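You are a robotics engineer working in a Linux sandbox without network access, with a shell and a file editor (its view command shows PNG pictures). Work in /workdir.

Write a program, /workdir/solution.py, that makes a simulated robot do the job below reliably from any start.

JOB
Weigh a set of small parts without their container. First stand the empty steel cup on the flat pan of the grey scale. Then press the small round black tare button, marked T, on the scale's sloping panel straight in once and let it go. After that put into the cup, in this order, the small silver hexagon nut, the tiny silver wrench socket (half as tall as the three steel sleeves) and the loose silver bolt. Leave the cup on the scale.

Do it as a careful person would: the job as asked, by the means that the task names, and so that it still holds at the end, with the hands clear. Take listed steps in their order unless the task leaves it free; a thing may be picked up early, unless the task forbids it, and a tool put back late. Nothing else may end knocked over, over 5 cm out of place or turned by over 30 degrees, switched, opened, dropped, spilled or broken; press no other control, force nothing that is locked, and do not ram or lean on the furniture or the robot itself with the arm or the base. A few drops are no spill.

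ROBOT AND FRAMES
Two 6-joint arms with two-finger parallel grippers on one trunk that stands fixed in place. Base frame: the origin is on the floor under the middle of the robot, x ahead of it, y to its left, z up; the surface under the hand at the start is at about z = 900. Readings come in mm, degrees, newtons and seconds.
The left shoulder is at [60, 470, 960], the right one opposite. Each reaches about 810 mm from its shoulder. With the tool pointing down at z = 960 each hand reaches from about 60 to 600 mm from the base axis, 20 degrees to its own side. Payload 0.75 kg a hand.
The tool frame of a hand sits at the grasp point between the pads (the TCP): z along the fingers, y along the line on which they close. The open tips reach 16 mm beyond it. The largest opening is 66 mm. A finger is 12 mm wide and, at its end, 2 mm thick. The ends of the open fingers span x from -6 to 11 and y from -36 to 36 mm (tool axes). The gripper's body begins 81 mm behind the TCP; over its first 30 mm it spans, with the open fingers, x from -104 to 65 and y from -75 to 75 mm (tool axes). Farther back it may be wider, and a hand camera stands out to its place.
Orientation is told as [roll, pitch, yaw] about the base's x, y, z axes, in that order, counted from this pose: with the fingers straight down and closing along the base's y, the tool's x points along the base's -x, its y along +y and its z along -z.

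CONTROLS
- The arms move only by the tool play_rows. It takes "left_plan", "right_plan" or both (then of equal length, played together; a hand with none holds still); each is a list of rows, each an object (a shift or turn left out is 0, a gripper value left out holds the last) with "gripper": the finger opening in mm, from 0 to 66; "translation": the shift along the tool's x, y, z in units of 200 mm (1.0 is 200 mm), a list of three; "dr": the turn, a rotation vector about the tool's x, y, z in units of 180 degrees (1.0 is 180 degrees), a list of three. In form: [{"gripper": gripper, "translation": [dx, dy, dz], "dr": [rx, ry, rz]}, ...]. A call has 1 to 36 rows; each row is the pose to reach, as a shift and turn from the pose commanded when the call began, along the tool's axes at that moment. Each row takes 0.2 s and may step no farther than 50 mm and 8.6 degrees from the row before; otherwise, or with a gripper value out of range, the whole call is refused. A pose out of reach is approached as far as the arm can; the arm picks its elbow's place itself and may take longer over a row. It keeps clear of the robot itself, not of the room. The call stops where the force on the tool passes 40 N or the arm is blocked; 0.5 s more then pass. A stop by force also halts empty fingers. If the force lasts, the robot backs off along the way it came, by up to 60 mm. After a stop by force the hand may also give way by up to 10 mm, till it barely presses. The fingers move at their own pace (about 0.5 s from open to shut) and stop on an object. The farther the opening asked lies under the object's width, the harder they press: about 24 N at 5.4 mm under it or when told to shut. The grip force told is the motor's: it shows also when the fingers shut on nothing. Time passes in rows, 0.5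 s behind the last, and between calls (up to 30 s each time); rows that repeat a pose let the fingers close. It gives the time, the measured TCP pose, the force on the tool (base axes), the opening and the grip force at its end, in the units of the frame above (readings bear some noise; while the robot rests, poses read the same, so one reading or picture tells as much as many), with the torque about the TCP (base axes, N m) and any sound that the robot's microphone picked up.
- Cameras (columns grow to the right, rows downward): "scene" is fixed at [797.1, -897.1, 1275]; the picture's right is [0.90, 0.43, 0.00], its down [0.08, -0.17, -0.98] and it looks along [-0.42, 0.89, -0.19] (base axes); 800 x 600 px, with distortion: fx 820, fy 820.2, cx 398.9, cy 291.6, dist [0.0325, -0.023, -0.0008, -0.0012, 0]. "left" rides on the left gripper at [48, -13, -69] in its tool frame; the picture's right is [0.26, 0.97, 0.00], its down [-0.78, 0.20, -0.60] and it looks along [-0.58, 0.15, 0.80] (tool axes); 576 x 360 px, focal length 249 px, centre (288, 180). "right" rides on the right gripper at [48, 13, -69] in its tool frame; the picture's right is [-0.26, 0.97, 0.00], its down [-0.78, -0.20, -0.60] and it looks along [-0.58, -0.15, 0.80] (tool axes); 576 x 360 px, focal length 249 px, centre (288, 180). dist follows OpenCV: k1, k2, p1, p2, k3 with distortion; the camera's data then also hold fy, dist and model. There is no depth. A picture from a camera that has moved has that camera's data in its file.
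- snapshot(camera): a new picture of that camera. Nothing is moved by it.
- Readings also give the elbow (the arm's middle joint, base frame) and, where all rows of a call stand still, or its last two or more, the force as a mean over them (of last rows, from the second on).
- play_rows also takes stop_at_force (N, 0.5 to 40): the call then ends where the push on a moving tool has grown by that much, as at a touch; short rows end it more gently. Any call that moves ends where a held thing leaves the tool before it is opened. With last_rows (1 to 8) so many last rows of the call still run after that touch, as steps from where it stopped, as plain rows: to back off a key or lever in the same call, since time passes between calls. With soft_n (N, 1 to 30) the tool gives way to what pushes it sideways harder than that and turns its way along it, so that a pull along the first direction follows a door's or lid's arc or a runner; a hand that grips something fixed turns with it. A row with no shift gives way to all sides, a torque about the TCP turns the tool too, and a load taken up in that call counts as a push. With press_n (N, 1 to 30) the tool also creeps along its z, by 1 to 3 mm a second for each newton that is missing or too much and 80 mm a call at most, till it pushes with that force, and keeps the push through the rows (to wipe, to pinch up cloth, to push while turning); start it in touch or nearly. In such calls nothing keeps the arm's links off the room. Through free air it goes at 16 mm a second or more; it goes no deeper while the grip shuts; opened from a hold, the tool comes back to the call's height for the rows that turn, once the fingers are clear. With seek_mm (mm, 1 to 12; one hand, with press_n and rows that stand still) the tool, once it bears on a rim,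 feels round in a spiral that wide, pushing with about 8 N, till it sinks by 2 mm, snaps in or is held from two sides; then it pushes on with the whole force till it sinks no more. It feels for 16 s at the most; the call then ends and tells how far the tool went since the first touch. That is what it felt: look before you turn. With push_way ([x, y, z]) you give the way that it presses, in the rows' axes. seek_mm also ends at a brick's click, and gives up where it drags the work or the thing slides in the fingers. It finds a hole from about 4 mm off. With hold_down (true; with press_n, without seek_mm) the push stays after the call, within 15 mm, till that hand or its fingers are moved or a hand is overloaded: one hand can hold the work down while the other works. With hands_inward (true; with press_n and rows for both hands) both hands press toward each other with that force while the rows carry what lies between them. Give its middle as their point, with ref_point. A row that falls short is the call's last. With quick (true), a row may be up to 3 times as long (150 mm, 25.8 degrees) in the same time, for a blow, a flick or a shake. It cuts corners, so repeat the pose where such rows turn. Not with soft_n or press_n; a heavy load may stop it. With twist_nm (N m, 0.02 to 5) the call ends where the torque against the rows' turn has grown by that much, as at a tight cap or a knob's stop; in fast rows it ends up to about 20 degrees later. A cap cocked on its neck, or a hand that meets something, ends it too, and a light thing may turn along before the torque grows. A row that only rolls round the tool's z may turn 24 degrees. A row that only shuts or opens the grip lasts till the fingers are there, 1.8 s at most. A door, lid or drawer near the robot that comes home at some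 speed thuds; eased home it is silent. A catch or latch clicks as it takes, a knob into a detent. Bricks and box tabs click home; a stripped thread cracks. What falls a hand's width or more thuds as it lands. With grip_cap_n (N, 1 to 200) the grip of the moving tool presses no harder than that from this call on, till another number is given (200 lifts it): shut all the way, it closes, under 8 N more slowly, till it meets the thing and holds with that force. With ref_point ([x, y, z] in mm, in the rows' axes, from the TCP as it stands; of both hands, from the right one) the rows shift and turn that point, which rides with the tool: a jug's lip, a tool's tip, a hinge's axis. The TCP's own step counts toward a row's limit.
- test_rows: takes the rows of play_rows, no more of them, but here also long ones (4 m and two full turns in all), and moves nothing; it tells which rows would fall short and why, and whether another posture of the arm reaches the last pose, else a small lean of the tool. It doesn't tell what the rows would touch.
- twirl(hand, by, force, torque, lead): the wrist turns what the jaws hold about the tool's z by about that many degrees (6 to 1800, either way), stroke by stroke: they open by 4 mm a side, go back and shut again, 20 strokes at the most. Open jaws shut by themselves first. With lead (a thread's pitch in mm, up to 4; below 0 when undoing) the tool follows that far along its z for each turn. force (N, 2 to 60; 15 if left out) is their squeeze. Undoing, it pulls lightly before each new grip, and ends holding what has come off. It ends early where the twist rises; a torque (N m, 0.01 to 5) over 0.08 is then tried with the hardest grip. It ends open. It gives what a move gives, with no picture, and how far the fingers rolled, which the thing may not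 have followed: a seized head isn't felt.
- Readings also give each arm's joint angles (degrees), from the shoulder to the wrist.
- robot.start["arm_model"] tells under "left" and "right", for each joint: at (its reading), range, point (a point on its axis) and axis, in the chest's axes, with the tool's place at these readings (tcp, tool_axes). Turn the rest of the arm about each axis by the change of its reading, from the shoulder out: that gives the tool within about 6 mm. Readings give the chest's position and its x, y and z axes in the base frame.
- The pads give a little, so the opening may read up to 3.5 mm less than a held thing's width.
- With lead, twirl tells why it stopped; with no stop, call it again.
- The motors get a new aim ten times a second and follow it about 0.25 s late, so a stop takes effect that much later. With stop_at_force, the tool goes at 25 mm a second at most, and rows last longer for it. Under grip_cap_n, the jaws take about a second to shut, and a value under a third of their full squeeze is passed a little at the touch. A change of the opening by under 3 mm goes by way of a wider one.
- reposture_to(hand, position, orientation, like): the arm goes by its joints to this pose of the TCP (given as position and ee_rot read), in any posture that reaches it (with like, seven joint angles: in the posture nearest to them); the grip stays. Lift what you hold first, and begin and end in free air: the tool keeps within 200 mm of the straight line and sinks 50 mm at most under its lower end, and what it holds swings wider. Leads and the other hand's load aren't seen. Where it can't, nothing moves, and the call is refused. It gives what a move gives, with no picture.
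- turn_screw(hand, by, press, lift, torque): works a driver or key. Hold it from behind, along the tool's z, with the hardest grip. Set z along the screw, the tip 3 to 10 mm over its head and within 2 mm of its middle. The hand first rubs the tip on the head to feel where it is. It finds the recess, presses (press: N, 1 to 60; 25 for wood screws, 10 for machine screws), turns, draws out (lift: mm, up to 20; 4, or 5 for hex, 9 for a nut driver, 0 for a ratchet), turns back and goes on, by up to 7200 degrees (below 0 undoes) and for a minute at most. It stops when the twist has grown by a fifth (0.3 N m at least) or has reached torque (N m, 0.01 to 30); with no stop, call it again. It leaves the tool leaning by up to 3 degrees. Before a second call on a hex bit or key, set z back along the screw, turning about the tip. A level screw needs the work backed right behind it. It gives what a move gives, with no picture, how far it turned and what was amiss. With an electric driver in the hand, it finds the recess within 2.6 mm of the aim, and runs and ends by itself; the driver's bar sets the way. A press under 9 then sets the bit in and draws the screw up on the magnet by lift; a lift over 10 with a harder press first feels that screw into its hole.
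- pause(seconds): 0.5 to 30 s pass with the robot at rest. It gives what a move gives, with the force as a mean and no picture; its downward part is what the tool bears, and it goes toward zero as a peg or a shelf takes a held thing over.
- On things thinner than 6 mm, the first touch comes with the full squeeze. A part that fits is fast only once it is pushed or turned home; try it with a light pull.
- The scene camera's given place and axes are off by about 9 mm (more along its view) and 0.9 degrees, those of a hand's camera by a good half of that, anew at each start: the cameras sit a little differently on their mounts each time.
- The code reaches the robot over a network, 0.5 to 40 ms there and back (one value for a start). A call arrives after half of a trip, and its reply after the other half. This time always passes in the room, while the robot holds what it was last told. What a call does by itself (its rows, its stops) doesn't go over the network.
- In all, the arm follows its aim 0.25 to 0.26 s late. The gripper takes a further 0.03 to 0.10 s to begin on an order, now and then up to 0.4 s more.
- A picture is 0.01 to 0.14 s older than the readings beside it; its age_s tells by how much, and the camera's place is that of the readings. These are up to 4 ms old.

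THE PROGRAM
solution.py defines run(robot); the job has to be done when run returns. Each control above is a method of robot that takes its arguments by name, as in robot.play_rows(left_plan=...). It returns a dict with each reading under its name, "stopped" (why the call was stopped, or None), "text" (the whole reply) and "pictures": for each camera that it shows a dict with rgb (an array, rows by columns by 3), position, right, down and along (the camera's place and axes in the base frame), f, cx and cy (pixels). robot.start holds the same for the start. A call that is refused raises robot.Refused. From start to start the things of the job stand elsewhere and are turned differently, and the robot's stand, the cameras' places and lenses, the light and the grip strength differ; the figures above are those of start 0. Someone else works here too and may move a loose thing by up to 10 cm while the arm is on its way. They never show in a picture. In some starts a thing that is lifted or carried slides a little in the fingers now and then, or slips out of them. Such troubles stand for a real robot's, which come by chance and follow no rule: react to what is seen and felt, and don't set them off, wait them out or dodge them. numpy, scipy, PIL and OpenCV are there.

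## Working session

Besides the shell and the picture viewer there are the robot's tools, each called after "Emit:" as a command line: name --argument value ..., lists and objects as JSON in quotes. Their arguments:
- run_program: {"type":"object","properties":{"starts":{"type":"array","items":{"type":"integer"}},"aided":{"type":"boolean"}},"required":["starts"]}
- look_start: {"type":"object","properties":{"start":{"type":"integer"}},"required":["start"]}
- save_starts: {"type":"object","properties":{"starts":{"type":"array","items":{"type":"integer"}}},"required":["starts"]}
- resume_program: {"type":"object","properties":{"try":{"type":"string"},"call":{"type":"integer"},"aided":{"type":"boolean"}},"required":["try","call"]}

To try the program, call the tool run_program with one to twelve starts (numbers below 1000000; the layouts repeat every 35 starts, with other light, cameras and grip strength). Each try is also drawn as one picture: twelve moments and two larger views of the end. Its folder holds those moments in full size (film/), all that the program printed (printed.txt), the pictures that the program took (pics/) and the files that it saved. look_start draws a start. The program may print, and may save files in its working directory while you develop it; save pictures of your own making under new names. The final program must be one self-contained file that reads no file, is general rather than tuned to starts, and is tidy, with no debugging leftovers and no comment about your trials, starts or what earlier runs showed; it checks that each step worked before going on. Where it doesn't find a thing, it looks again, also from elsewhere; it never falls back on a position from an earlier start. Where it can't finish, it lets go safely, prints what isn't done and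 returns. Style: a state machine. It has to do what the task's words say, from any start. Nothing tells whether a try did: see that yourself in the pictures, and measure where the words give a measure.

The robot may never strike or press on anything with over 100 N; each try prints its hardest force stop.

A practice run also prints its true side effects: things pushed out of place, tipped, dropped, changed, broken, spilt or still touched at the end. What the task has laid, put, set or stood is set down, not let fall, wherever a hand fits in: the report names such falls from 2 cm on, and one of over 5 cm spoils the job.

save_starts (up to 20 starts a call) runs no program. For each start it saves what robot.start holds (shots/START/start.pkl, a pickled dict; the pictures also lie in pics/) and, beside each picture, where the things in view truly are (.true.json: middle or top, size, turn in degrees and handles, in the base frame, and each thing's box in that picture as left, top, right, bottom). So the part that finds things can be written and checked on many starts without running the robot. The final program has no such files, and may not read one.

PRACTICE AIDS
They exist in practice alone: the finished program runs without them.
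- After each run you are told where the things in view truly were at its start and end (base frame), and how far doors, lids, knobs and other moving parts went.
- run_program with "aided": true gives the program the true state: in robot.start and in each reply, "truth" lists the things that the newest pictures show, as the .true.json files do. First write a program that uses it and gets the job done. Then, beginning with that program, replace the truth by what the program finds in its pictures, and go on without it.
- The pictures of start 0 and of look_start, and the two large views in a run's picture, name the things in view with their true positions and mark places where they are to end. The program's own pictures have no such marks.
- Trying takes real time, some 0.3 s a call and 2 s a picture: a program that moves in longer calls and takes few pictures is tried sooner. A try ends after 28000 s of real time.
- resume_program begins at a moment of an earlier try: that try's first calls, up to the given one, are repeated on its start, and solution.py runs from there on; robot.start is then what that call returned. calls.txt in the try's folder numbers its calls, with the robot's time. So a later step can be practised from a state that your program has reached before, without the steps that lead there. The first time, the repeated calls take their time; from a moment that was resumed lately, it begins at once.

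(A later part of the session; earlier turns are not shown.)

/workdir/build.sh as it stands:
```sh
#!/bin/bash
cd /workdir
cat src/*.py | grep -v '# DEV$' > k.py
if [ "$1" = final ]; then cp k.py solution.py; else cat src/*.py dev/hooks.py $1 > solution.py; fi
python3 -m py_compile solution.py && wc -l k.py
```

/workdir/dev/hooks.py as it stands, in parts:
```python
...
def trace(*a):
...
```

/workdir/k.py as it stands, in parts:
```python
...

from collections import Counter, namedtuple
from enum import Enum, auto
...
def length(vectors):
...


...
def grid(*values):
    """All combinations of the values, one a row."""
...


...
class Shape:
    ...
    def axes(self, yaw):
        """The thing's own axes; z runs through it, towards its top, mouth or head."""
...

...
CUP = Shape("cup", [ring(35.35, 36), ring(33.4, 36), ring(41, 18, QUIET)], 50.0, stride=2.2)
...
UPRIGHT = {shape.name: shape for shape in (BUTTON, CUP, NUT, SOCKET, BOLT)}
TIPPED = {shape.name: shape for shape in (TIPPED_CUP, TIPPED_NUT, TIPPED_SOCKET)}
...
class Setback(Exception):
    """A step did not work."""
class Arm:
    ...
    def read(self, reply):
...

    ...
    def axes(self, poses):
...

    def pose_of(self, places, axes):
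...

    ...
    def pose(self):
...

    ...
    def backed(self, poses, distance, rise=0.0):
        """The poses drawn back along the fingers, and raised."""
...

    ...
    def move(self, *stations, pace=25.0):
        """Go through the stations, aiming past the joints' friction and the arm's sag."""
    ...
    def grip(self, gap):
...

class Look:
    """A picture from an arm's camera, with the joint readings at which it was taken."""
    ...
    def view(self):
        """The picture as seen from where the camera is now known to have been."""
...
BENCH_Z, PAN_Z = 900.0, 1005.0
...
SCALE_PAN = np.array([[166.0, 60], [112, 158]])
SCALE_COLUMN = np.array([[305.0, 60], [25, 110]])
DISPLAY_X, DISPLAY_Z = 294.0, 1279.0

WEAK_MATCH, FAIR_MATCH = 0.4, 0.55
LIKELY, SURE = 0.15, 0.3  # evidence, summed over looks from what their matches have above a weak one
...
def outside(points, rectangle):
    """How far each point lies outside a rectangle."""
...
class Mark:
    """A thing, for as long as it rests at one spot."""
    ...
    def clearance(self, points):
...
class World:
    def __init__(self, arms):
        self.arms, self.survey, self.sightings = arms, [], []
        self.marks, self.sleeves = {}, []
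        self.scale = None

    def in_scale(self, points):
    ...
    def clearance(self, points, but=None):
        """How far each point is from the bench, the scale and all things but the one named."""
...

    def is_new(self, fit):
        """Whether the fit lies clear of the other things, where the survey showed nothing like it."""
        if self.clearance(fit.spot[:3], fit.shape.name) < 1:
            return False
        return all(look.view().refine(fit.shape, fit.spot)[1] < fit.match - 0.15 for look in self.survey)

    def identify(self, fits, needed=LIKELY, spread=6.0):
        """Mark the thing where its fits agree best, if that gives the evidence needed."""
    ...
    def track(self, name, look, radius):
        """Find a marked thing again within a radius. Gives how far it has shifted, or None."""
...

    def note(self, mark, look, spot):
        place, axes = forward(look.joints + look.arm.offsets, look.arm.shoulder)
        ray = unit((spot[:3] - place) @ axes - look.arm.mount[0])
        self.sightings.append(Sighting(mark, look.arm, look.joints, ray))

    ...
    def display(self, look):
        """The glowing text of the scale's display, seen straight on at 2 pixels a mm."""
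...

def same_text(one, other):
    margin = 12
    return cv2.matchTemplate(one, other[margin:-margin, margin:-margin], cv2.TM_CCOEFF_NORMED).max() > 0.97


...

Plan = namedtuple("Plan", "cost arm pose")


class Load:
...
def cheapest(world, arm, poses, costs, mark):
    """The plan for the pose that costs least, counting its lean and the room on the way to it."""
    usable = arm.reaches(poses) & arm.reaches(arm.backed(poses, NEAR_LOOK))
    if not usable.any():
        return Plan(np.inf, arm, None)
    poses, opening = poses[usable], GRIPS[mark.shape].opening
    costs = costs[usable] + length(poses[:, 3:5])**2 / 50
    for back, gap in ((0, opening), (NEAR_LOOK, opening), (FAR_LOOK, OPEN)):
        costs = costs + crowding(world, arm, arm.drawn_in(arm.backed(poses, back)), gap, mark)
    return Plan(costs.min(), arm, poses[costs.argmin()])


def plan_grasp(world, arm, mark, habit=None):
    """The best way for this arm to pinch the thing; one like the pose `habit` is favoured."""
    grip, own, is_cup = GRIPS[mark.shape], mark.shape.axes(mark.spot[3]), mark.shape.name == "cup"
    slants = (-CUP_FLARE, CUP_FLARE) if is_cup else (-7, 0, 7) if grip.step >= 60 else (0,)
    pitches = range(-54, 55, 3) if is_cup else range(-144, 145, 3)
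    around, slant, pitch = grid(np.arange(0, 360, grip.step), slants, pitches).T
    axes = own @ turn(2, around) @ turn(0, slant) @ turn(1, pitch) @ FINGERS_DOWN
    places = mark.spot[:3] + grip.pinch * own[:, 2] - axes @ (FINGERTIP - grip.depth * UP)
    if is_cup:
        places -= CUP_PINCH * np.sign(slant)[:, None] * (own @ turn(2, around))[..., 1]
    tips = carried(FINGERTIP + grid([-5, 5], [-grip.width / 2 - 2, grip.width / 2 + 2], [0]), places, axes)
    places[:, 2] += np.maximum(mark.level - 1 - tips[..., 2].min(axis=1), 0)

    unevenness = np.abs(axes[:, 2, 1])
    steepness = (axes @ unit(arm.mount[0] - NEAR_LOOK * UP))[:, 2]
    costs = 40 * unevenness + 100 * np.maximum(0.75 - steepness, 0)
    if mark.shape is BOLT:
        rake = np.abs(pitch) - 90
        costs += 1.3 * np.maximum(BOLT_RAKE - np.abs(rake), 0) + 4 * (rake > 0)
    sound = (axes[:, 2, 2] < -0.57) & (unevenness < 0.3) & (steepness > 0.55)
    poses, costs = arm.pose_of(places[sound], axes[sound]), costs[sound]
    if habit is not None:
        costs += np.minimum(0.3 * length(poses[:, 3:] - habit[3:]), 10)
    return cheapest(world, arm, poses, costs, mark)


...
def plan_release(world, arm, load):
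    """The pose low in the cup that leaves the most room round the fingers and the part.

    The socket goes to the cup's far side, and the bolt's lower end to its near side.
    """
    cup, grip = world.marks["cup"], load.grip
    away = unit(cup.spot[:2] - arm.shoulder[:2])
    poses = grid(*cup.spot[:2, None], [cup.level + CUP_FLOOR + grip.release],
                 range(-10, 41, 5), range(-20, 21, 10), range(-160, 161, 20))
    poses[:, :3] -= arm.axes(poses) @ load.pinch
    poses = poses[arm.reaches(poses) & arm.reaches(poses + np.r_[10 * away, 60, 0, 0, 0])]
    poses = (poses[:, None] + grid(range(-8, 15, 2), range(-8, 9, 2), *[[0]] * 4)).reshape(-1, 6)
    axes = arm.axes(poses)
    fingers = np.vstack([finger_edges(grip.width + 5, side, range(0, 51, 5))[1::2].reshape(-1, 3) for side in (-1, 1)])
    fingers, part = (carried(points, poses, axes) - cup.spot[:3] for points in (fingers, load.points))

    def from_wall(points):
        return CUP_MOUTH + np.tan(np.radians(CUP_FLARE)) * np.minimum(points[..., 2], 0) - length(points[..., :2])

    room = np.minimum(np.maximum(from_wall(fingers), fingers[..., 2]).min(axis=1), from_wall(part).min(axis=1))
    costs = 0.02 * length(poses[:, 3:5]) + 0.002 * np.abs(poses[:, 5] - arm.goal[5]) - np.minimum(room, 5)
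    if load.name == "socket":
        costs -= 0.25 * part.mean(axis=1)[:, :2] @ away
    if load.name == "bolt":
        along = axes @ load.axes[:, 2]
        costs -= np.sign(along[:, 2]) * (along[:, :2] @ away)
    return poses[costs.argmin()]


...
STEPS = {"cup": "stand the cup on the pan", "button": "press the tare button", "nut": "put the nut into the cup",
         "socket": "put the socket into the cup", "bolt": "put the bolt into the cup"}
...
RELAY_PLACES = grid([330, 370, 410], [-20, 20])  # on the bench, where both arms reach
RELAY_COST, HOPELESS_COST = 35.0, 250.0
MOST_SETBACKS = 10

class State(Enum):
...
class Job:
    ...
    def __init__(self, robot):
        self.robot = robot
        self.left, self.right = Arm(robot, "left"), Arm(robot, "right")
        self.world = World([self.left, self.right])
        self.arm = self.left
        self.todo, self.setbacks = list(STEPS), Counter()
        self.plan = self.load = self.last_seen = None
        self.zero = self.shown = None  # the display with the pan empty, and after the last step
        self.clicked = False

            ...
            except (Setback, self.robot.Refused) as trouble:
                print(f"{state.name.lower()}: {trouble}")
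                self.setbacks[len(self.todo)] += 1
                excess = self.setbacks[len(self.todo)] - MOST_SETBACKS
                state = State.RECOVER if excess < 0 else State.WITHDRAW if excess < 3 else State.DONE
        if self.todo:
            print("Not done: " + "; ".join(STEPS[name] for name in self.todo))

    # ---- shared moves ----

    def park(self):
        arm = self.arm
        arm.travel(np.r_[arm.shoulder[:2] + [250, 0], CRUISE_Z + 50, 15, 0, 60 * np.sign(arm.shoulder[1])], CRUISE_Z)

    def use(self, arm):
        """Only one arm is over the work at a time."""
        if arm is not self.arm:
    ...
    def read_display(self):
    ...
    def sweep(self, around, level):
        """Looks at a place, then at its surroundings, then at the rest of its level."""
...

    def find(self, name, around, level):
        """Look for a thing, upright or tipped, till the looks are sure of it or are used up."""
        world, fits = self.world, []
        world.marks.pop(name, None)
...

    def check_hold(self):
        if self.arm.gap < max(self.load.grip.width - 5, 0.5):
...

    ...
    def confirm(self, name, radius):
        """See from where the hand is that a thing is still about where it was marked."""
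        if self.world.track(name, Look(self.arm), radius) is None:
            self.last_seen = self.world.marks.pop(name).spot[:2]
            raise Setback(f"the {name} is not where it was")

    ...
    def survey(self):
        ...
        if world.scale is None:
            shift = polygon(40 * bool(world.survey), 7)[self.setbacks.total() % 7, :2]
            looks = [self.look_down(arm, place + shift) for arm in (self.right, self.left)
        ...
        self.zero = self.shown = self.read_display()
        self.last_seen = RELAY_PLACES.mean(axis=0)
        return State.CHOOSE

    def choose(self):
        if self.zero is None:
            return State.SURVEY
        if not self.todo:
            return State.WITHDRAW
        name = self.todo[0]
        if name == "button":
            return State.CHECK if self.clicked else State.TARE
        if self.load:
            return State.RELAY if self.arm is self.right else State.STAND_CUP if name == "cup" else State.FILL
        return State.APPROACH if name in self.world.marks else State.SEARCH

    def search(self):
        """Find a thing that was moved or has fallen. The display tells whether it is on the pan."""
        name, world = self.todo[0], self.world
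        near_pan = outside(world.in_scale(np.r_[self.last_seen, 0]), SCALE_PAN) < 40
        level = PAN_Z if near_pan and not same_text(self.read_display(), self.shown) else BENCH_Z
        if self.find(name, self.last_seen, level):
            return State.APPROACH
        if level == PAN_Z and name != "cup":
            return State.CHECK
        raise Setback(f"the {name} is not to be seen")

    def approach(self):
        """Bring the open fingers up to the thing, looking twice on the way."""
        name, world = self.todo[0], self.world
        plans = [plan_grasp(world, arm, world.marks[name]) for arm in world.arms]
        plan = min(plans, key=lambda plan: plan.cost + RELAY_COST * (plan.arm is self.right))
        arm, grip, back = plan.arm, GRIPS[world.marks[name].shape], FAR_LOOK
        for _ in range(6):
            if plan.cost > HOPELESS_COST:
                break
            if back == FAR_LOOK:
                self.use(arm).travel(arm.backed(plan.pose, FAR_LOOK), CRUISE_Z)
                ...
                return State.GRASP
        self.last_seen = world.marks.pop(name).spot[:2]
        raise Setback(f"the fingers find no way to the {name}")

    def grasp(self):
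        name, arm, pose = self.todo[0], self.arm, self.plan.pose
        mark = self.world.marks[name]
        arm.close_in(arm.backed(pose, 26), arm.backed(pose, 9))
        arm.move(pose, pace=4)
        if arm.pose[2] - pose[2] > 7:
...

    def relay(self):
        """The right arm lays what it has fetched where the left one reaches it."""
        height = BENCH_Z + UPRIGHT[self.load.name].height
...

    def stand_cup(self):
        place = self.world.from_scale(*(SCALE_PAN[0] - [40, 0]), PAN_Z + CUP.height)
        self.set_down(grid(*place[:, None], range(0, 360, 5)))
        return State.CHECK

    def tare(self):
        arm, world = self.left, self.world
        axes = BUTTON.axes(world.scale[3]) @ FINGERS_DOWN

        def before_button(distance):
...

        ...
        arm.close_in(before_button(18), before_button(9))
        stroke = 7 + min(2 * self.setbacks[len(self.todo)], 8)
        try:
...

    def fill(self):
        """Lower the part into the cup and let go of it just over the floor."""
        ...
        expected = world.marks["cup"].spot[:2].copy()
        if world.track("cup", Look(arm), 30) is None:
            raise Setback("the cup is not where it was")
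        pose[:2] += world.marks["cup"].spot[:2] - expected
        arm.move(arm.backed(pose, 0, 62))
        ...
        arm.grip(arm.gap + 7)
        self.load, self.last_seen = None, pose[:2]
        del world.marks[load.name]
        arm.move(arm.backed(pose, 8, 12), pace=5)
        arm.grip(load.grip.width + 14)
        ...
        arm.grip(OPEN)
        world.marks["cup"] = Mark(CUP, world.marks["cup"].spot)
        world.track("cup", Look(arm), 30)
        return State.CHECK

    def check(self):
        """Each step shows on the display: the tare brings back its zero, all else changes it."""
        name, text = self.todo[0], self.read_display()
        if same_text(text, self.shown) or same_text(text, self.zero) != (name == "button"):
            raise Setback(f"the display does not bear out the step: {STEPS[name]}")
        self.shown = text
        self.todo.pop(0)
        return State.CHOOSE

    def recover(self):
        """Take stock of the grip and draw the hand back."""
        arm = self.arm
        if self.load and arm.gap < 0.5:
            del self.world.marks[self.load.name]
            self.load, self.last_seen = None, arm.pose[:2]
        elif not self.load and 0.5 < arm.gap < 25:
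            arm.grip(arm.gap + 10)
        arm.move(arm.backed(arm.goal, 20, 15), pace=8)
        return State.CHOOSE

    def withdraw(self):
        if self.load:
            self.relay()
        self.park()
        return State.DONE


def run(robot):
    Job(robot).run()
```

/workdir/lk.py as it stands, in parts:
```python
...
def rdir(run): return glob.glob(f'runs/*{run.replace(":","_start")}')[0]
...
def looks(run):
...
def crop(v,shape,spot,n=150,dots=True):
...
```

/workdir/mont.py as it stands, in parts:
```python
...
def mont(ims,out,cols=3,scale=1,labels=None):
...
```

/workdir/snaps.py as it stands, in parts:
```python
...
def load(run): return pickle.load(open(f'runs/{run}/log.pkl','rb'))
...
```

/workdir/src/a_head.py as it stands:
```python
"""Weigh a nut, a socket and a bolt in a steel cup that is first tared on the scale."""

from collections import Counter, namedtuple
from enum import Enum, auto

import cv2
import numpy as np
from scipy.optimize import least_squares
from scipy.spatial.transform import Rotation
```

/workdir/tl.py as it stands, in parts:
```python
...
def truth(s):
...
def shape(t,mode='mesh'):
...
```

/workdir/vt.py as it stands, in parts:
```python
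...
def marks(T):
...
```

```bash
cd /workdir && python3 - <<'E'
import re
def sub(path, pairs):
    s=open(path).read()
    for a,b in pairs:
        assert s.count(a)==1,(path,a,s.count(a))
        s=s.replace(a,b)
    open(path,'w').write(s)
open('ed.py','w').write('''def sub(path, *pairs):
    s=open('/workdir/'+path).read()
    for a,b in zip(pairs[::2],pairs[1::2]):
        assert s.count(a)==1,(path,a,s.count(a))
        s=s.replace(a,b)
    open('/workdir/'+path,'w').write(s)
def between(path, a, b, new):
    s=open('/workdir/'+path).read()
    assert s.count(a)==1,(path,a,s.count(a))
    i=s.index(a); j=s.index(b,i+len(a)) if b else len(s)
    open('/workdir/'+path,'w').write(s[:i]+new+s[j:])
''')
E
python3 - <<'E'
from ed import *
sub('src/a_head.py','from collections import Counter, namedtuple','from collections import namedtuple')
sub('src/e_world.py',
'''        self.marks, self.sleeves = {}, []
        self.scale = None
''','''        self.marks, self.last_seen, self.sleeves = {}, {}, []
        self.scale = None
''',
'''    def is_new(self, fit):
        """Whether the fit lies clear of the other things, where the survey showed nothing like it."""
        if self.clearance(fit.spot[:3], fit.shape.name) < 1:
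            return False
''','''    def is_apart(self, fit):
        return self.clearance(fit.spot[:3], fit.shape.name) > 1

    def is_new(self, fit):
        """Whether the survey showed nothing like the fit at its place."""
''',
'''    def note(self, mark, look, spot):''','''    def lose(self, name, place=None):
        """The thing's place is no longer known; it is to be sought round its mark or the given place."""
        mark = self.marks.pop(name)
        self.last_seen[name] = (mark.spot if place is None else place)[:2]

    def nudge(self, name):
        """The thing may have been touched, so that its next sightings need not agree with the earlier ones."""
        self.marks[name] = Mark(self.marks[name].shape, self.marks[name].spot)

    def cup_stands_on_pan(self):
        cup = self.marks["cup"]
        return cup.shape is CUP and cup.level == PAN_Z and outside(self.in_scale(cup.spot[:3]), SCALE_PAN) < -35

    def note(self, mark, look, spot):''')
between('src/e_world.py','def same_text(one, other):',None,'''def likeness(text, other, margin=12):
    """How well (up to 1) two pictures of the display agree."""
    trace("same_text", float(cv2.matchTemplate(text, other[margin:-margin, margin:-margin], cv2.TM_CCOEFF_NORMED).max()) * 100)  # DEV
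    return cv2.matchTemplate(text, other[margin:-margin, margin:-margin], cv2.TM_CCOEFF_NORMED).max()
''')
sub('src/e_world.py','''DISPLAY_X, DISPLAY_Z = 294.0, 1279.0
''','''DISPLAY_X, DISPLAY_Z = 294.0, 1279.0
SAME_TEXT = 0.975
''')
sub('src/f_plan.py',
'''Plan = namedtuple("Plan", "cost arm pose")
''','''Plan = namedtuple("Plan", "cost arm pose")
NO_PLAN = Plan(np.inf, None, None)
''',
'''        return Plan(np.inf, arm, None)''','''        return NO_PLAN''',
'''    poses, costs = arm.pose_of(places[sound], axes[sound]), costs[sound]
''','''    if not sound.any():
        return NO_PLAN
    poses, costs = arm.pose_of(places[sound], axes[sound]), costs[sound]
''',
'''    poses = (poses[:, None] + grid(range(-8, 15, 2)''','''    if not len(poses):
        raise Setback("the cup is out of reach")
    poses = (poses[:, None] + grid(range(-8, 15, 2)''')

G='src/g_job.py'
sub(G,'MOST_SETBACKS = 10','MOST_SETBACKS = 16  # in one step')
between(G,'''        self.todo, self.setbacks = list(STEPS), Counter()''','''    # ---- shared moves ----''','''        self.todo, self.setbacks = list(STEPS), 0
        self.plan = self.load = None
        self.zero = self.shown = None  # the display with the pan empty, and after the last step
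        self.unchecked = False  # a step is made, but the display not yet read

    def run(self):
        state = State.SURVEY
        while state is not State.DONE:
            trace("=====", state, self.todo)  # DEV
            try:
                state = getattr(self, state.name.lower())()
            except (Setback, self.robot.Refused) as trouble:
                print(f"{state.name.lower()}: {trouble}")
                trace("Setback", trouble)  # DEV
                self.setbacks += 1
                state = State.RECOVER if self.setbacks < MOST_SETBACKS + 4 else State.DONE
        if self.todo:
            print("Not done: " + "; ".join(STEPS[name] for name in self.todo))

''')
between(G,'''    def find(self, name, around, level):''','''    def check_hold''','''    def find(self, name, around, level, needed):
        """Look for a thing, upright or tipped, till the looks are sure of it or are used up."""
        world, fits = self.world, []
        for look in self.sweep(around, level):
            found = world.fits(UPRIGHT[name], [look], level)
            if name in TIPPED:
                found += filter(world.is_new, world.fits(TIPPED[name], [look], level))
            fits += filter(world.is_apart, found)
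            if world.identify(fits, 1.3 * SURE):
                return True
        return world.identify(fits, needed)

''')
sub(G,'''            self.last_seen = self.world.marks.pop(name).spot[:2]
''','''            self.world.lose(name)
''',
'''[self.setbacks.total() % 7, :2]''','''[self.setbacks % 7, :2]''',
'''        self.last_seen = RELAY_PLACES.mean(axis=0)
''','')
between(G,'''    def choose(self):''','''    def approach(self):''','''    def choose(self):
        if not self.todo or self.setbacks >= MOST_SETBACKS:
            return State.RELAY if self.load else State.WITHDRAW
        name, world = self.todo[0], self.world
        if self.zero is None:
            return State.SURVEY
        if "cup" not in world.marks:
            return State.SEARCH
        if self.unchecked:
            return State.CHECK
        if name == "button":
            return State.TARE
        if self.load:
            return State.RELAY if self.arm is self.right else State.STAND_CUP if name == "cup" else State.FILL
        if name == "cup" and world.cup_stands_on_pan():
            return State.CHECK
        return State.APPROACH if name in world.marks else State.SEARCH

    def search(self):
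        """Find a thing that was moved or has fallen. The display tells whether it is on the pan."""
        world = self.world
        name = self.todo[0] if "cup" in world.marks else "cup"
        around = world.last_seen.get(name, RELAY_PLACES.mean(axis=0))
        near_pan = outside(world.in_scale(np.r_[around, 0]), SCALE_PAN) < 60
        on_pan = name not in self.todo or near_pan and likeness(self.read_display(), self.shown) < SAME_TEXT
        over_cup = on_pan and name != "cup" and length(around - world.marks["cup"].spot[:2]) < 2 * CUP.radius
        if self.find(name, around, PAN_Z if on_pan else BENCH_Z, SURE if over_cup else LIKELY):
            return State.CHOOSE
        if over_cup:
            return State.CHECK
        raise Setback(f"the {name} is not to be seen")

''')
sub(G,'''        self.last_seen = world.marks.pop(name).spot[:2]
''','''        world.lose(name)
''',
'''        mark = self.world.marks[name]
        arm.close_in''','''        mark = self.world.marks[name]
        self.world.nudge(name)
        arm.close_in''',
'''        """The right arm lays what it has fetched where the left one reaches it."""''','''        """Lay the load on the bench, where both arms reach it."""''',
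'''range(0, 360, 5)))
        return State.CHECK''','''range(0, 360, 5)))
        return State.CHOOSE''')
between(G,'''        stroke = 7 + min(''','''    def fill(self):''','''        self.unchecked = True
        for stroke in (6, 9, 12):
            arm.move(before_button(-stroke), pace=3)
            if "click" in arm.heard:
                break
        arm.move(before_button(12), before_button(50), pace=8)
        return State.CHECK

''')
sub(G,'''    def tare(self):
''','''    def tare(self):
        """Push the shut fingers along the button's axis till it clicks, and draw them back."""
''',
'''        if world.track("cup", Look(arm), 30) is None:
            raise Setback("the cup is not where it was")
''','''        self.confirm("cup", 30)
''',
'''        self.load, self.last_seen = None, pose[:2]
        del world.marks[load.name]
''','''        self.load = None
        world.lose(load.name, pose)
''',
'''        world.marks["cup"] = Mark(CUP, world.marks["cup"].spot)
        world.track("cup", Look(arm), 30)
''','''        world.nudge("cup")
        self.confirm("cup", 25)
''')
between(G,'''    def check(self):''','''def run(robot):''','''    def check(self):
        """Each step shows on the display: the tare brings back its zero, all else changes it."""
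        self.unchecked = True
        name, text = self.todo[0], self.read_display()
        self.unchecked = False
        if likeness(text, self.shown) > (likeness(text, self.zero) if name == "button" else SAME_TEXT):
            if name == "cup":
                self.world.lose(name)
            raise Setback(f"the display does not bear out the step: {STEPS[name]}")
        self.todo.pop(0)
        self.shown, self.setbacks = text, 0
        return State.CHOOSE

    def recover(self):
        """Take stock of the grip and draw the hand back."""
        arm = self.arm
        arm.move(arm.goal)
        if self.load and arm.gap < 0.5:
            self.world.lose(self.load.name, arm.pose)
            self.load = None
        elif not self.load and 0.5 < arm.gap < 25:
            arm.grip(arm.gap + 10)
        arm.move(arm.backed(arm.goal, 20, 15), pace=8)
        return State.CHOOSE

    def withdraw(self):
        self.park()
        return State.DONE


''')
E
./build.sh; python3 -m pyflakes k.py 2>&1 | head
```

```text
1220 k.py
python3.13: No module named pyflakes
```

Emit:
run_program --starts '[1,3,6,9,11,13,14,15]' --aided true

```text
start 1: the program ran to its end; ended at 353 s after 185 calls; force stops 0; side effects: none; picture: runs/010_start1/film.png
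truly, at the start (base frame, mm): steel cup middle [474.0, 67.0, 925.0], turned 20.0 degrees; parts scale pan top [510.0, 300.0, 1005.0], turned -90.0 degrees; parts scale tare button middle [346.0, 240.0, 964.0], slid to -0.0 (shut 0.0, open 2.0); nut middle [370.0, 22.0, 904.0], turned -69.0 degrees; socket middle [321.0, -51.0, 914.0], turned 164.0 degrees; bolt middle [394.0, -121.0, 909.0], turned 86.0 degrees; parts scale middle [490.0, 300.0, 1110.0], turned -90.0 degrees; cracked sleeve middle [548.0, -160.0, 927.0], turned -50.0 degrees; steel sleeve middle [555.0, -220.0, 927.0], turned -70.0 degrees; steel sleeve middle [550.0, -280.0, 927.0], turned -90.0 degrees; oil brush middle [620.0, -30.0, 907.0], turned 0.0 degrees; steel blank middle [640.0, -120.0, 906.0], turned -88.0 degrees
truly, at the end (base frame, mm): steel cup middle [472.0, 302.0, 1030.0], turned 46.0 degrees; parts scale pan top [510.0, 300.0, 1005.0], turned -90.0 degrees; parts scale tare button middle [346.0, 240.0, 964.0], slid to -0.0 (shut 0.0, open 2.0); bolt middle [478.0, 301.0, 1043.0], turned -23.0 degrees; hand brush middle [339.0, 600.0, 939.0], turned 0.0 degrees; parts scale middle [490.0, 300.0, 1110.0], turned -90.0 degrees; vee block middle [575.0, -530.0, 944.0], turned -86.0 degrees; vee block middle [560.0, -375.0, 922.0], turned -2.0 degrees; wire wheel deburrer plug middle [600.0, 637.0, 985.0], turned 0.0 degrees; steel sleeve middle [555.0, -220.0, 927.0], turned -70.0 degrees; wire wheel deburrer cord middle [682.0, 555.0, 908.0]
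truly, parts that move: parts scale tare button slides from 0 (shut) to 2 (open) mm: -0 at the start, -0 to 2 on the way, -0 at the end; left bench drawer slides from 0 (shut) to 360 (open) mm: 0 at the start, 0 to 0 on the way, 0 at the end; ink pad lid turns from 0 (shut) to 175 (open) degrees: -0 at the start, -0 to -0 on the way, -0 at the end; deburrer power button slides from 0 (shut) to 4 (open) mm: -0 at the start, -0 to -0 on the way, -0 at the end; wire wheel turns from 0 (shut) to 360 (open) degrees: 0 at the start, 0 to 0 on the way, 0 at the end
grasp: the bolt is not in the fingers
recover: stopped in row 2 (left hand): the held thing left the tool; the commanded pose is now the measured one

start 3: the program ran to its end; ended at 396 s after 212 calls; force stops 0; side effects: none; picture: runs/010_start3/film.png
truly, at the start (base frame, mm): steel cup middle [508.0, 104.0, 925.0], turned 10.0 degrees; parts scale pan top [560.0, 350.0, 1005.0], turned -90.0 degrees; parts scale tare button middle [396.0, 290.0, 964.0], slid to -0.0 (shut 0.0, open 2.0); nut middle [441.0, 51.0, 904.0], turned 18.0 degrees; socket middle [475.0, -78.0, 914.0], turned 96.0 degrees; bolt middle [410.0, -77.0, 909.0], turned -171.0 degrees; parts scale middle [540.0, 350.0, 1110.0], turned -90.0 degrees; vee block middle [625.0, -480.0, 944.0], turned -86.0 degrees; vee block middle [610.0, -325.0, 922.0], turned -2.0 degrees; steel sleeve middle [600.0, -230.0, 927.0], turned -90.0 degrees; right bench drawer middle [494.0, -469.0, 754.0], slid to 0.0 (shut 0.0, open 360.0)
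truly, at the end (base frame, mm): steel cup middle [518.0, 351.0, 1030.0], turned 39.0 degrees; parts scale pan top [560.0, 350.0, 1005.0], turned -90.0 degrees; parts scale tare button middle [396.0, 290.0, 964.0], slid to -0.0 (shut 0.0, open 2.0); hand brush middle [389.0, 650.0, 939.0], turned 0.0 degrees; parts scale middle [540.0, 350.0, 1110.0], turned -90.0 degrees; vee block middle [625.0, -480.0, 944.0], turned -86.0 degrees; wire wheel deburrer plug middle [650.0, 687.0, 985.0], turned 0.0 degrees; steel sleeve middle [600.0, -230.0, 927.0], turned -90.0 degrees; right bench drawer middle [494.0, -469.0, 754.0], slid to 0.0 (shut 0.0, open 360.0)
truly, parts that move: parts scale tare button slides from 0 (shut) to 2 (open) mm: -0 at the start, -0 to 2 on the way, -0 at the end; right bench drawer slides from 0 (shut) to 360 (open) mm: 0 at the start, 0 to 0 on the way, 0 at the end; left bench drawer slides from 0 (shut) to 360 (open) mm: 0 at the start, 0 to 0 on the way, 0 at the end; ink pad lid turns from 0 (shut) to 175 (open) degrees: -0 at the start, -0 to -0 on the way, -0 at the end; deburrer power button slides from 0 (shut) to 4 (open) mm: -0 at the start, -0 to -0 on the way, -0 at the end
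approach: the socket is not where it was
approach: the socket is not where it was

start 6: the program ran to its end; ended at 372 s after 190 calls; force stops 0; side effects: none; picture: runs/010_start6/film.png
truly, at the start (base frame, mm): steel cup middle [413.0, 83.0, 925.0], turned -90.0 degrees; parts scale pan top [560.0, 350.0, 1005.0], turned -90.0 degrees; parts scale tare button middle [396.0, 290.0, 964.0], slid to -0.0 (shut 0.0, open 2.0); nut middle [353.0, -4.0, 904.0], turned -85.0 degrees; socket middle [502.0, 132.0, 914.0], turned -54.0 degrees; bolt middle [485.0, -118.0, 909.0], turned -2.0 degrees; parts scale middle [540.0, 350.0, 1110.0], turned -90.0 degrees; vee block middle [625.0, -480.0, 944.0], turned -86.0 degrees; vee block middle [610.0, -325.0, 922.0], turned -2.0 degrees; steel sleeve middle [600.0, -230.0, 927.0], turned -90.0 degrees; right bench drawer middle [494.0, -469.0, 754.0], slid to 0.0 (shut 0.0, open 360.0)
truly, at the end (base frame, mm): steel cup middle [519.0, 347.0, 1030.0], turned -56.0 degrees; parts scale pan top [560.0, 350.0, 1005.0], turned -90.0 degrees; parts scale tare button middle [396.0, 290.0, 964.0], slid to -0.0 (shut 0.0, open 2.0); hand brush middle [389.0, 650.0, 939.0], turned 0.0 degrees; parts scale middle [540.0, 350.0, 1110.0], turned -90.0 degrees; vee block middle [625.0, -480.0, 944.0], turned -86.0 degrees; vee block middle [610.0, -325.0, 922.0], turned -2.0 degrees; steel sleeve middle [600.0, -230.0, 927.0], turned -90.0 degrees; wire wheel deburrer plug middle [650.0, 687.0, 985.0], turned 0.0 degrees; right bench drawer middle [494.0, -469.0, 754.0], slid to 0.0 (shut 0.0, open 360.0)
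truly, parts that move: parts scale tare button slides from 0 (shut) to 2 (open) mm: -0 at the start, -0 to 2 on the way, -0 at the end; right bench drawer slides from 0 (shut) to 360 (open) mm: 0 at the start, 0 to 0 on the way, 0 at the end; left bench drawer slides from 0 (shut) to 360 (open) mm: 0 at the start, 0 to 0 on the way, 0 at the end; ink pad lid turns from 0 (shut) to 175 (open) degrees: -0 at the start, -0 to -0 on the way, -0 at the end; deburrer power button slides from 0 (shut) to 4 (open) mm: -0 at the start, -0 to -0 on the way, -0 at the end

start 9: the program ran to its end; ended at 381 s after 198 calls; force stops 0; side effects: none; picture: runs/010_start9/film.png
truly, at the start (base frame, mm): steel cup middle [464.0, 77.0, 925.0], turned -156.0 degrees; parts scale pan top [510.0, 300.0, 1005.0], turned -90.0 degrees; parts scale tare button middle [346.0, 240.0, 964.0], slid to -0.0 (shut 0.0, open 2.0); nut middle [426.0, -26.0, 904.0], turned -101.0 degrees; socket middle [339.0, 8.0, 914.0], turned -113.0 degrees; bolt middle [414.0, -113.0, 909.0], turned 177.0 degrees; parts scale middle [490.0, 300.0, 1110.0], turned -90.0 degrees; vee block middle [575.0, -530.0, 944.0], turned -86.0 degrees; vee block middle [560.0, -375.0, 922.0], turned -2.0 degrees; steel sleeve middle [550.0, -280.0, 927.0], turned -90.0 degrees; steel sleeve middle [555.0, -220.0, 927.0], turned -70.0 degrees; right bench drawer middle [444.0, -519.0, 754.0], slid to 0.0 (shut 0.0, open 360.0); left bench drawer middle [444.0, 271.0, 754.0], slid to 0.0 (shut 0.0, open 360.0); hand brush middle [339.0, 600.0, 939.0], turned 0.0 degrees
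truly, at the end (base frame, mm): steel cup middle [469.0, 300.0, 1030.0], turned -133.0 degrees; parts scale tare button middle [346.0, 240.0, 964.0], slid to -0.0 (shut 0.0, open 2.0); socket middle [488.0, 295.0, 1023.0], turned -174.0 degrees; parts scale middle [490.0, 300.0, 1110.0], turned -90.0 degrees; vee block middle [575.0, -530.0, 944.0], turned -86.0 degrees; vee block middle [560.0, -375.0, 922.0], turned -2.0 degrees; wire wheel deburrer plug middle [600.0, 637.0, 985.0], turned 0.0 degrees; steel sleeve middle [550.0, -280.0, 927.0], turned -90.0 degrees; steel sleeve middle [555.0, -220.0, 927.0], turned -70.0 degrees; right bench drawer middle [444.0, -519.0, 754.0], slid to 0.0 (shut 0.0, open 360.0); wire wheel deburrer cord middle [682.0, 555.0, 908.0]
truly, parts that move: parts scale tare button slides from 0 (shut) to 2 (open) mm: -0 at the start, -0 to 2 on the way, -0 at the end; right bench drawer slides from 0 (shut) to 360 (open) mm: 0 at the start, 0 to 0 on the way, 0 at the end; left bench drawer slides from 0 (shut) to 360 (open) mm: 0 at the start, 0 to 0 on the way, 0 at the end; ink pad lid turns from 0 (shut) to 175 (open) degrees: -0 at the start, -0 to -0 on the way, -0 at the end; deburrer power button slides from 0 (shut) to 4 (open) mm: -0 at the start, -0 to -0 on the way, -0 at the end
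approach: the bolt is not where it was

start 11: the program ran to its end; ended at 319 s after 166 calls; force stops 0; side effects: none; picture: runs/010_start11/film.png
truly, at the start (base frame, mm): steel cup middle [450.0, 84.0, 925.0], turned -90.0 degrees; parts scale pan top [560.0, 350.0, 1005.0], turned -90.0 degrees; parts scale tare button middle [396.0, 290.0, 964.0], slid to -0.0 (shut 0.0, open 2.0); nut middle [354.0, 155.0, 904.0], turned 154.0 degrees; socket middle [446.0, -37.0, 914.0], turned -90.0 degrees; bolt middle [396.0, -41.0, 909.0], turned -109.0 degrees; parts scale middle [540.0, 350.0, 1110.0], turned -90.0 degrees; vee block middle [625.0, -480.0, 944.0], turned -86.0 degrees; vee block middle [610.0, -325.0, 922.0], turned -2.0 degrees; right bench drawer middle [494.0, -469.0, 754.0], slid to 0.0 (shut 0.0, open 360.0); steel sleeve middle [600.0, -230.0, 927.0], turned -90.0 degrees
truly, at the end (base frame, mm): steel cup middle [521.0, 347.0, 1030.0], turned -59.0 degrees; parts scale pan top [560.0, 350.0, 1005.0], turned -90.0 degrees; parts scale tare button middle [396.0, 290.0, 964.0], slid to -0.0 (shut 0.0, open 2.0); socket middle [537.0, 339.0, 1030.0], turned -69.0 degrees; bolt middle [522.0, 348.0, 1028.0], turned 94.0 degrees; parts scale middle [540.0, 350.0, 1110.0], turned -90.0 degrees; vee block middle [625.0, -480.0, 944.0], turned -86.0 degrees; vee block middle [610.0, -325.0, 922.0], turned -2.0 degrees; right bench drawer middle [494.0, -469.0, 754.0], slid to 0.0 (shut 0.0, open 360.0); wire wheel deburrer plug middle [650.0, 687.0, 985.0], turned 0.0 degrees; steel sleeve middle [600.0, -230.0, 927.0], turned -90.0 degrees; setup block middle [615.0, -725.0, 934.0], turned 2.0 degrees
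truly, parts that move: parts scale tare button slides from 0 (shut) to 2 (open) mm: -0 at the start, -0 to 2 on the way, -0 at the end; right bench drawer slides from 0 (shut) to 360 (open) mm: 0 at the start, 0 to 0 on the way, 0 at the end; left bench drawer slides from 0 (shut) to 360 (open) mm: 0 at the start, 0 to 0 on the way, 0 at the end; ink pad lid turns from 0 (shut) to 175 (open) degrees: -0 at the start, -0 to -0 on the way, -0 at the end; deburrer power button slides from 0 (shut) to 4 (open) mm: -0 at the start, -0 to -0 on the way, -0 at the end; wire wheel turns from 0 (shut) to 360 (open) degrees: 0 at the start, 0 to 0 on the way, 0 at the end

start 13: the program ran to its end; ended at 430 s after 215 calls; force stops 0; side effects: none; picture: runs/010_start13/film.png
truly, at the start (base frame, mm): steel cup middle [527.0, 23.0, 925.0], turned -121.0 degrees; parts scale pan top [560.0, 250.0, 1005.0], turned -90.0 degrees; parts scale tare button middle [396.0, 190.0, 964.0], slid to -0.0 (shut 0.0, open 2.0); nut middle [426.0, 5.0, 904.0], turned -76.0 degrees; socket middle [324.0, -33.0, 914.0], turned -116.0 degrees; bolt middle [444.0, -53.0, 909.0], turned -102.0 degrees; parts scale middle [540.0, 250.0, 1110.0], turned -90.0 degrees; vee block middle [610.0, -425.0, 922.0], turned -2.0 degrees; steel sleeve middle [600.0, -330.0, 927.0], turned -90.0 degrees; vee block middle [625.0, -580.0, 944.0], turned -86.0 degrees; steel sleeve middle [605.0, -270.0, 927.0], turned -70.0 degrees; hand brush middle [389.0, 550.0, 939.0], turned 0.0 degrees
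truly, at the end (base frame, mm): steel cup middle [522.0, 249.0, 1030.0], turned -49.0 degrees; parts scale pan top [560.0, 250.0, 1005.0], turned -90.0 degrees; parts scale tare button middle [396.0, 190.0, 964.0], slid to -0.0 (shut 0.0, open 2.0); hand brush middle [389.0, 550.0, 939.0], turned 0.0 degrees; parts scale middle [540.0, 250.0, 1110.0], turned -90.0 degrees; vee block middle [610.0, -425.0, 922.0], turned -2.0 degrees; steel sleeve middle [600.0, -330.0, 927.0], turned -90.0 degrees; wire wheel deburrer plug middle [650.0, 587.0, 985.0], turned 0.0 degrees; steel sleeve middle [605.0, -270.0, 927.0], turned -70.0 degrees; right bench drawer middle [494.0, -569.0, 754.0], slid to 0.0 (shut 0.0, open 360.0)
truly, parts that move: parts scale tare button slides from 0 (shut) to 2 (open) mm: -0 at the start, -0 to 2 on the way, -0 at the end; left bench drawer slides from 0 (shut) to 360 (open) mm: 0 at the start, 0 to 0 on the way, 0 at the end; ink pad lid turns from 0 (shut) to 175 (open) degrees: -0 at the start, -0 to -0 on the way, -0 at the end; deburrer power button slides from 0 (shut) to 4 (open) mm: -0 at the start, -0 to -0 on the way, -0 at the end; right bench drawer slides from 0 (shut) to 360 (open) mm: 0 at the start, 0 to 0 on the way, 0 at the end
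approach: the socket is not where it was
grasp: the fingers are held up over the socket

start 14: the program ran to its end; ended at 314 s after 164 calls; force stops 0; side effects: none; picture: runs/010_start14/film.png
truly, at the start (base frame, mm): steel cup middle [506.0, 166.0, 925.0], turned 169.0 degrees; parts scale pan top [510.0, 400.0, 1005.0], turned -90.0 degrees; parts scale tare button middle [346.0, 340.0, 964.0], slid to -0.0 (shut 0.0, open 2.0); nut middle [434.0, 137.0, 904.0], turned -16.0 degrees; socket middle [282.0, 150.0, 914.0], turned 81.0 degrees; bolt middle [340.0, 1.0, 909.0], turned 131.0 degrees; parts scale middle [490.0, 400.0, 1110.0], turned -90.0 degrees; vee block middle [575.0, -430.0, 944.0], turned -86.0 degrees; setup block middle [565.0, -675.0, 934.0], turned 2.0 degrees; vee block middle [560.0, -275.0, 922.0], turned -2.0 degrees; left bench drawer middle [444.0, 371.0, 754.0], slid to 0.0 (shut 0.0, open 360.0); steel sleeve middle [550.0, -180.0, 927.0], turned -90.0 degrees
truly, at the end (base frame, mm): steel cup middle [471.0, 397.0, 1030.0], turned -171.0 degrees; parts scale pan top [510.0, 400.0, 1005.0], turned -90.0 degrees; parts scale tare button middle [346.0, 340.0, 964.0], slid to -0.0 (shut 0.0, open 2.0); parts scale middle [490.0, 400.0, 1110.0], turned -90.0 degrees; hand brush middle [339.0, 700.0, 939.0], turned 0.0 degrees; vee block middle [575.0, -430.0, 944.0], turned -86.0 degrees; setup block middle [565.0, -675.0, 934.0], turned 2.0 degrees; vee block middle [560.0, -275.0, 922.0], turned -2.0 degrees; wire wheel deburrer plug middle [600.0, 737.0, 985.0], turned 0.0 degrees; steel sleeve middle [550.0, -180.0, 927.0], turned -90.0 degrees
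truly, parts that move: parts scale tare button slides from 0 (shut) to 2 (open) mm: -0 at the start, -0 to 2 on the way, -0 at the end; left bench drawer slides from 0 (shut) to 360 (open) mm: 0 at the start, 0 to 0 on the way, 0 at the end; ink pad lid turns from 0 (shut) to 175 (open) degrees: -0 at the start, -0 to -0 on the way, -0 at the end; right bench drawer slides from 0 (shut) to 360 (open) mm: 0 at the start, 0 to 0 on the way, 0 at the end; wire wheel turns from 0 (shut) to 360 (open) degrees: 0 at the start, 0 to 0 on the way, 0 at the end

start 15: the program ran to its end; ended at 369 s after 193 calls; force stops 0; side effects: none; picture: runs/010_start15/film.png
truly, at the start (base frame, mm): steel cup middle [615.0, 170.0, 925.0], turned 45.0 degrees; parts scale pan top [510.0, 400.0, 1005.0], turned -90.0 degrees; parts scale tare button middle [346.0, 340.0, 964.0], slid to -0.0 (shut 0.0, open 2.0); nut middle [370.0, 191.0, 904.0], turned 91.0 degrees; socket middle [266.0, 82.0, 914.0], turned 141.0 degrees; bolt middle [423.0, -73.0, 909.0], turned -139.0 degrees; parts scale middle [490.0, 400.0, 1110.0], turned -90.0 degrees; vee block middle [575.0, -430.0, 944.0], turned -86.0 degrees; vee block middle [560.0, -275.0, 922.0], turned -2.0 degrees; setup block middle [565.0, -675.0, 934.0], turned 2.0 degrees; hand brush middle [339.0, 700.0, 939.0], turned 0.0 degrees; right bench drawer middle [444.0, -419.0, 754.0], slid to 0.0 (shut 0.0, open 360.0); left bench drawer middle [444.0, 371.0, 754.0], slid to 0.0 (shut 0.0, open 360.0); steel sleeve middle [550.0, -180.0, 927.0], turned -90.0 degrees
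truly, at the end (base frame, mm): steel cup middle [469.0, 398.0, 1030.0], turned 79.0 degrees; parts scale pan top [510.0, 400.0, 1005.0], turned -90.0 degrees; parts scale tare button middle [346.0, 340.0, 964.0], slid to -0.0 (shut 0.0, open 2.0); parts scale middle [490.0, 400.0, 1110.0], turned -90.0 degrees; hand brush middle [339.0, 700.0, 939.0], turned 0.0 degrees; vee block middle [575.0, -430.0, 944.0], turned -86.0 degrees; vee block middle [560.0, -275.0, 922.0], turned -2.0 degrees; setup block middle [565.0, -675.0, 934.0], turned 2.0 degrees; wire wheel deburrer plug middle [600.0, 737.0, 985.0], turned 0.0 degrees; right bench drawer middle [444.0, -419.0, 754.0], slid to 0.0 (shut 0.0, open 360.0); left bench drawer middle [444.0, 371.0, 754.0], slid to 0.0 (shut 0.0, open 360.0); steel sleeve middle [550.0, -180.0, 927.0], turned -90.0 degrees
truly, parts that move: parts scale tare button slides from 0 (shut) to 2 (open) mm: -0 at the start, -0 to 2 on the way, -0 at the end; right bench drawer slides from 0 (shut) to 360 (open) mm: 0 at the start, 0 to 0 on the way, 0 at the end; left bench drawer slides from 0 (shut) to 360 (open) mm: 0 at the start, 0 to 0 on the way, 0 at the end; ink pad lid turns from 0 (shut) to 175 (open) degrees: -0 at the start, -0 to -0 on the way, -0 at the end
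```

```bash
cd /workdir && cat > au.py <<'E'
from lk import *
import re
ims=[];labs=[]
runs=[]
for a in sys.argv[1:]:
    runs+=[a] if ':' in a else sorted([a+':'+d.split('start')[1] for d in glob.glob('runs/%03d_start*'%int(a))],key=lambda r:int(r.split(':')[1]))
for run in runs:
    tr=open(rdir(run)+'/trace.txt').read(); L=looks(run)
    sv=tr.split('===== State.CHOOSE')[0].split('\nscale')[-1]
    ev=' '.join('%s %s'%(n[0],'/'.join(re.findall(r'(?:^groups \w+|\|) (\d\.\d\d)',l)[:2])) for n in ('cup','nut','socket','bolt') for l in re.findall(r'^groups %s.*'%n,sv,re.M)[-1:])
    fit=' '.join('%s %s'%(n[:2],min(re.findall(r'^fit %s was \[.*?\] \[.*?\] (\d\.\d\d)'%n,tr,re.M),default='-')) for n in ('cup','button','nut','socket','bolt'))
    st={}; out=[]; cup=[]
    for i,l in enumerate(L):
        for n,t in l.truth.items(): st[n]=t
        if l.tag.startswith('FILL') and 'steel cup' in st: cup.append(st['steel cup']['centre'])
        if l.tag.startswith('FILL') and l.gap>60 and L[i-1].gap<25:
            n=l.tag.split()[1]; a,b=L[i-1].truth.get(n),l.truth.get(n)
            out.append('%s %s>%s'%(n[0],a and int(a['centre'][2]-1000),b and int(b['centre'][2]-1000))); last=l
    end=''
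    if 'steel cup' in st:
        c=np.array(st['steel cup']['centre']); end=' '.join('%s r%d z%d t%s'%(n[0],length((st[n]['centre']-c)[:2]),st[n]['centre'][2]-1000,st[n].get('tilt')) for n in ('nut','socket','bolt') if n in st)+' cupshift %d'%(length(np.array(cup)-cup[0]).max() if cup else -1)
    room=re.findall(r'room (\S+)',tr)
    same=[float(x) for x in re.findall(r'same_text (\S+)',tr)]
    ta=re.search(r'State.TARE.*?State.CHECK',tr,re.S); ck=re.search(r'click\n.*?err (\[.*?\]) F (\[.*?\])',tr)
    print(run,'| ev',ev,'| fit',fit,'| fall',*out,'| end',end,'| room',*[r[:-1] for r in room],'| disp %.1f/%.1f'%(max([s for s in same if s<97.5],default=0),min([s for s in same if s>=97.5],default=0)),'| clicks',tr.count('click'),'dz',ck and ck.group(1)[1:-1].split()[2],'| setbacks',tr.count('\nSetback'))
    if out:
        v=last.view(); m=re.search(r'look %d .*?fit cup was \[(.*?)\]'%last.index,tr,re.S); J=crop(v,CUP,np.array(m.group(1).split(),float),260,False)[30:-30,30:-30]
        w=World([]); w.scale=np.array(re.findall(r'^scale \[(.*?)\]',tr,re.M)[-1].split(),float)
        D=np.uint8(w.display([l for l in L if l.tag.startswith('CHECK')][-1]))[25:-25,10:-10]
        ims.append(np.vstack([J,np.dstack([D]*3)])); labs.append(run)
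mont(ims,'/tmp/a.png',6,1.0,labs)
E
python3 au.py 10
```

```text
10:1 | ev c 1.23/0.08 n 1.21/0.15 s 0.87/0.17 b 0.91/0.11 | fit cu 0.64 bu 0.66 nu 0.84 so 0.89 bo 0.77 | fall n 21>13 s 28>23 b 43>43 | end n r5 z13 t0 s r17 z23 t0 b r6 z43 t43 cupshift 1 | room 2.1 3.9 4.9 | disp 94.7/99.8 | clicks 1 dz 3.2 | setbacks 2
10:3 | ev c 0.80/0.16 n 1.24/0.05 s 0.76/0.12 b 1.15/0.20 | fit cu 0.66 bu 0.68 nu 0.87 so 0.30 bo 0.83 | fall n 28>13 s 35>17 b 43>36 | end n r17 z13 t1 s r12 z17 t90 b r3 z36 t38 cupshift 1 | room 3.1 4.7 5.0 | disp 95.5/99.7 | clicks 1 dz 2.3 | setbacks 2
10:6 | ev c 1.14/0.14 n 1.31/0.06 s 1.07/0.10 b 0.91/0.23 | fit cu 0.63 bu 0.67 nu 0.94 so 0.81 bo 0.76 | fall n 25>13 s 34>30 b 41>29 | end n r4 z13 t0 s r15 z28 t23 b r3 z29 t26 cupshift 4 | room 2.0 3.0 1.6 | disp 93.6/99.4 | clicks 1 dz 2.6 | setbacks 0
10:9 | ev c 1.14/0.06 n 1.44/0.06 s 0.99/0.21 b 1.10/0.16 | fit cu 0.68 bu 0.70 nu 0.89 so 0.68 bo 0.73 | fall n 22>13 s 29>23 b 39>29 | end n r5 z13 t0 s r19 z23 t3 b r1 z29 t25 cupshift 3 | room 3.2 4.1 2.4 | disp 94.0/99.7 | clicks 1 dz 2.6 | setbacks 1
10:11 | ev c 1.10/0.12 n 1.40/0.10 s 1.03/0.16 b 1.06/0.27 | fit cu 0.60 bu 0.66 nu 0.94 so 0.56 bo 0.62 | fall n 25>13 s 32>29 b 35>28 | end n r5 z13 t0 s r17 z30 t15 b r1 z28 t30 cupshift 4 | room 2.8 4.3 4.1 | disp 92.9/98.8 | clicks 1 dz 1.5 | setbacks 0
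10:13 | ev c 1.17/0.10 n 1.32/0.05 s 0.84/0.21 b 1.05/0.11 | fit cu 0.62 bu 0.59 nu 0.86 so 0.46 bo 0.75 | fall n 26>13 s 32>31 b 35>27 | end n r11 z13 t0 s r20 z31 t7 b r2 z27 t27 cupshift 2 | room 2.5 2.5 2.7 | disp 94.8/99.8 | clicks 1 dz 2.2 | setbacks 2
10:14 | ev c 0.97/0.12 n 1.34/0.09 s 0.99/0.21 b 0.96/0.25 | fit cu 0.70 bu 0.65 nu 0.82 so 0.48 bo 0.56 | fall n 25>13 s 33>25 b 37>36 | end n r13 z13 t0 s r11 z17 t88 b r6 z36 t46 cupshift 5 | room 3.2 4.6 4.9 | disp 92.9/99.8 | clicks 1 dz 5.5 | setbacks 0
10:15 | ev c 0.51 n 1.22/0.12 s 1.05/0.31 b 0.83/0.25 | fit cu 0.62 bu 0.65 nu 0.81 so 0.55 bo 0.69 | fall n 27>13 s 26>23 b 43>28 | end n r2 z13 t0 s r18 z23 t0 b r5 z28 t30 cupshift 2 | room 3.0 4.3 1.6 | disp 94.0/99.7 | clicks 1 dz 3. | setbacks 0
```

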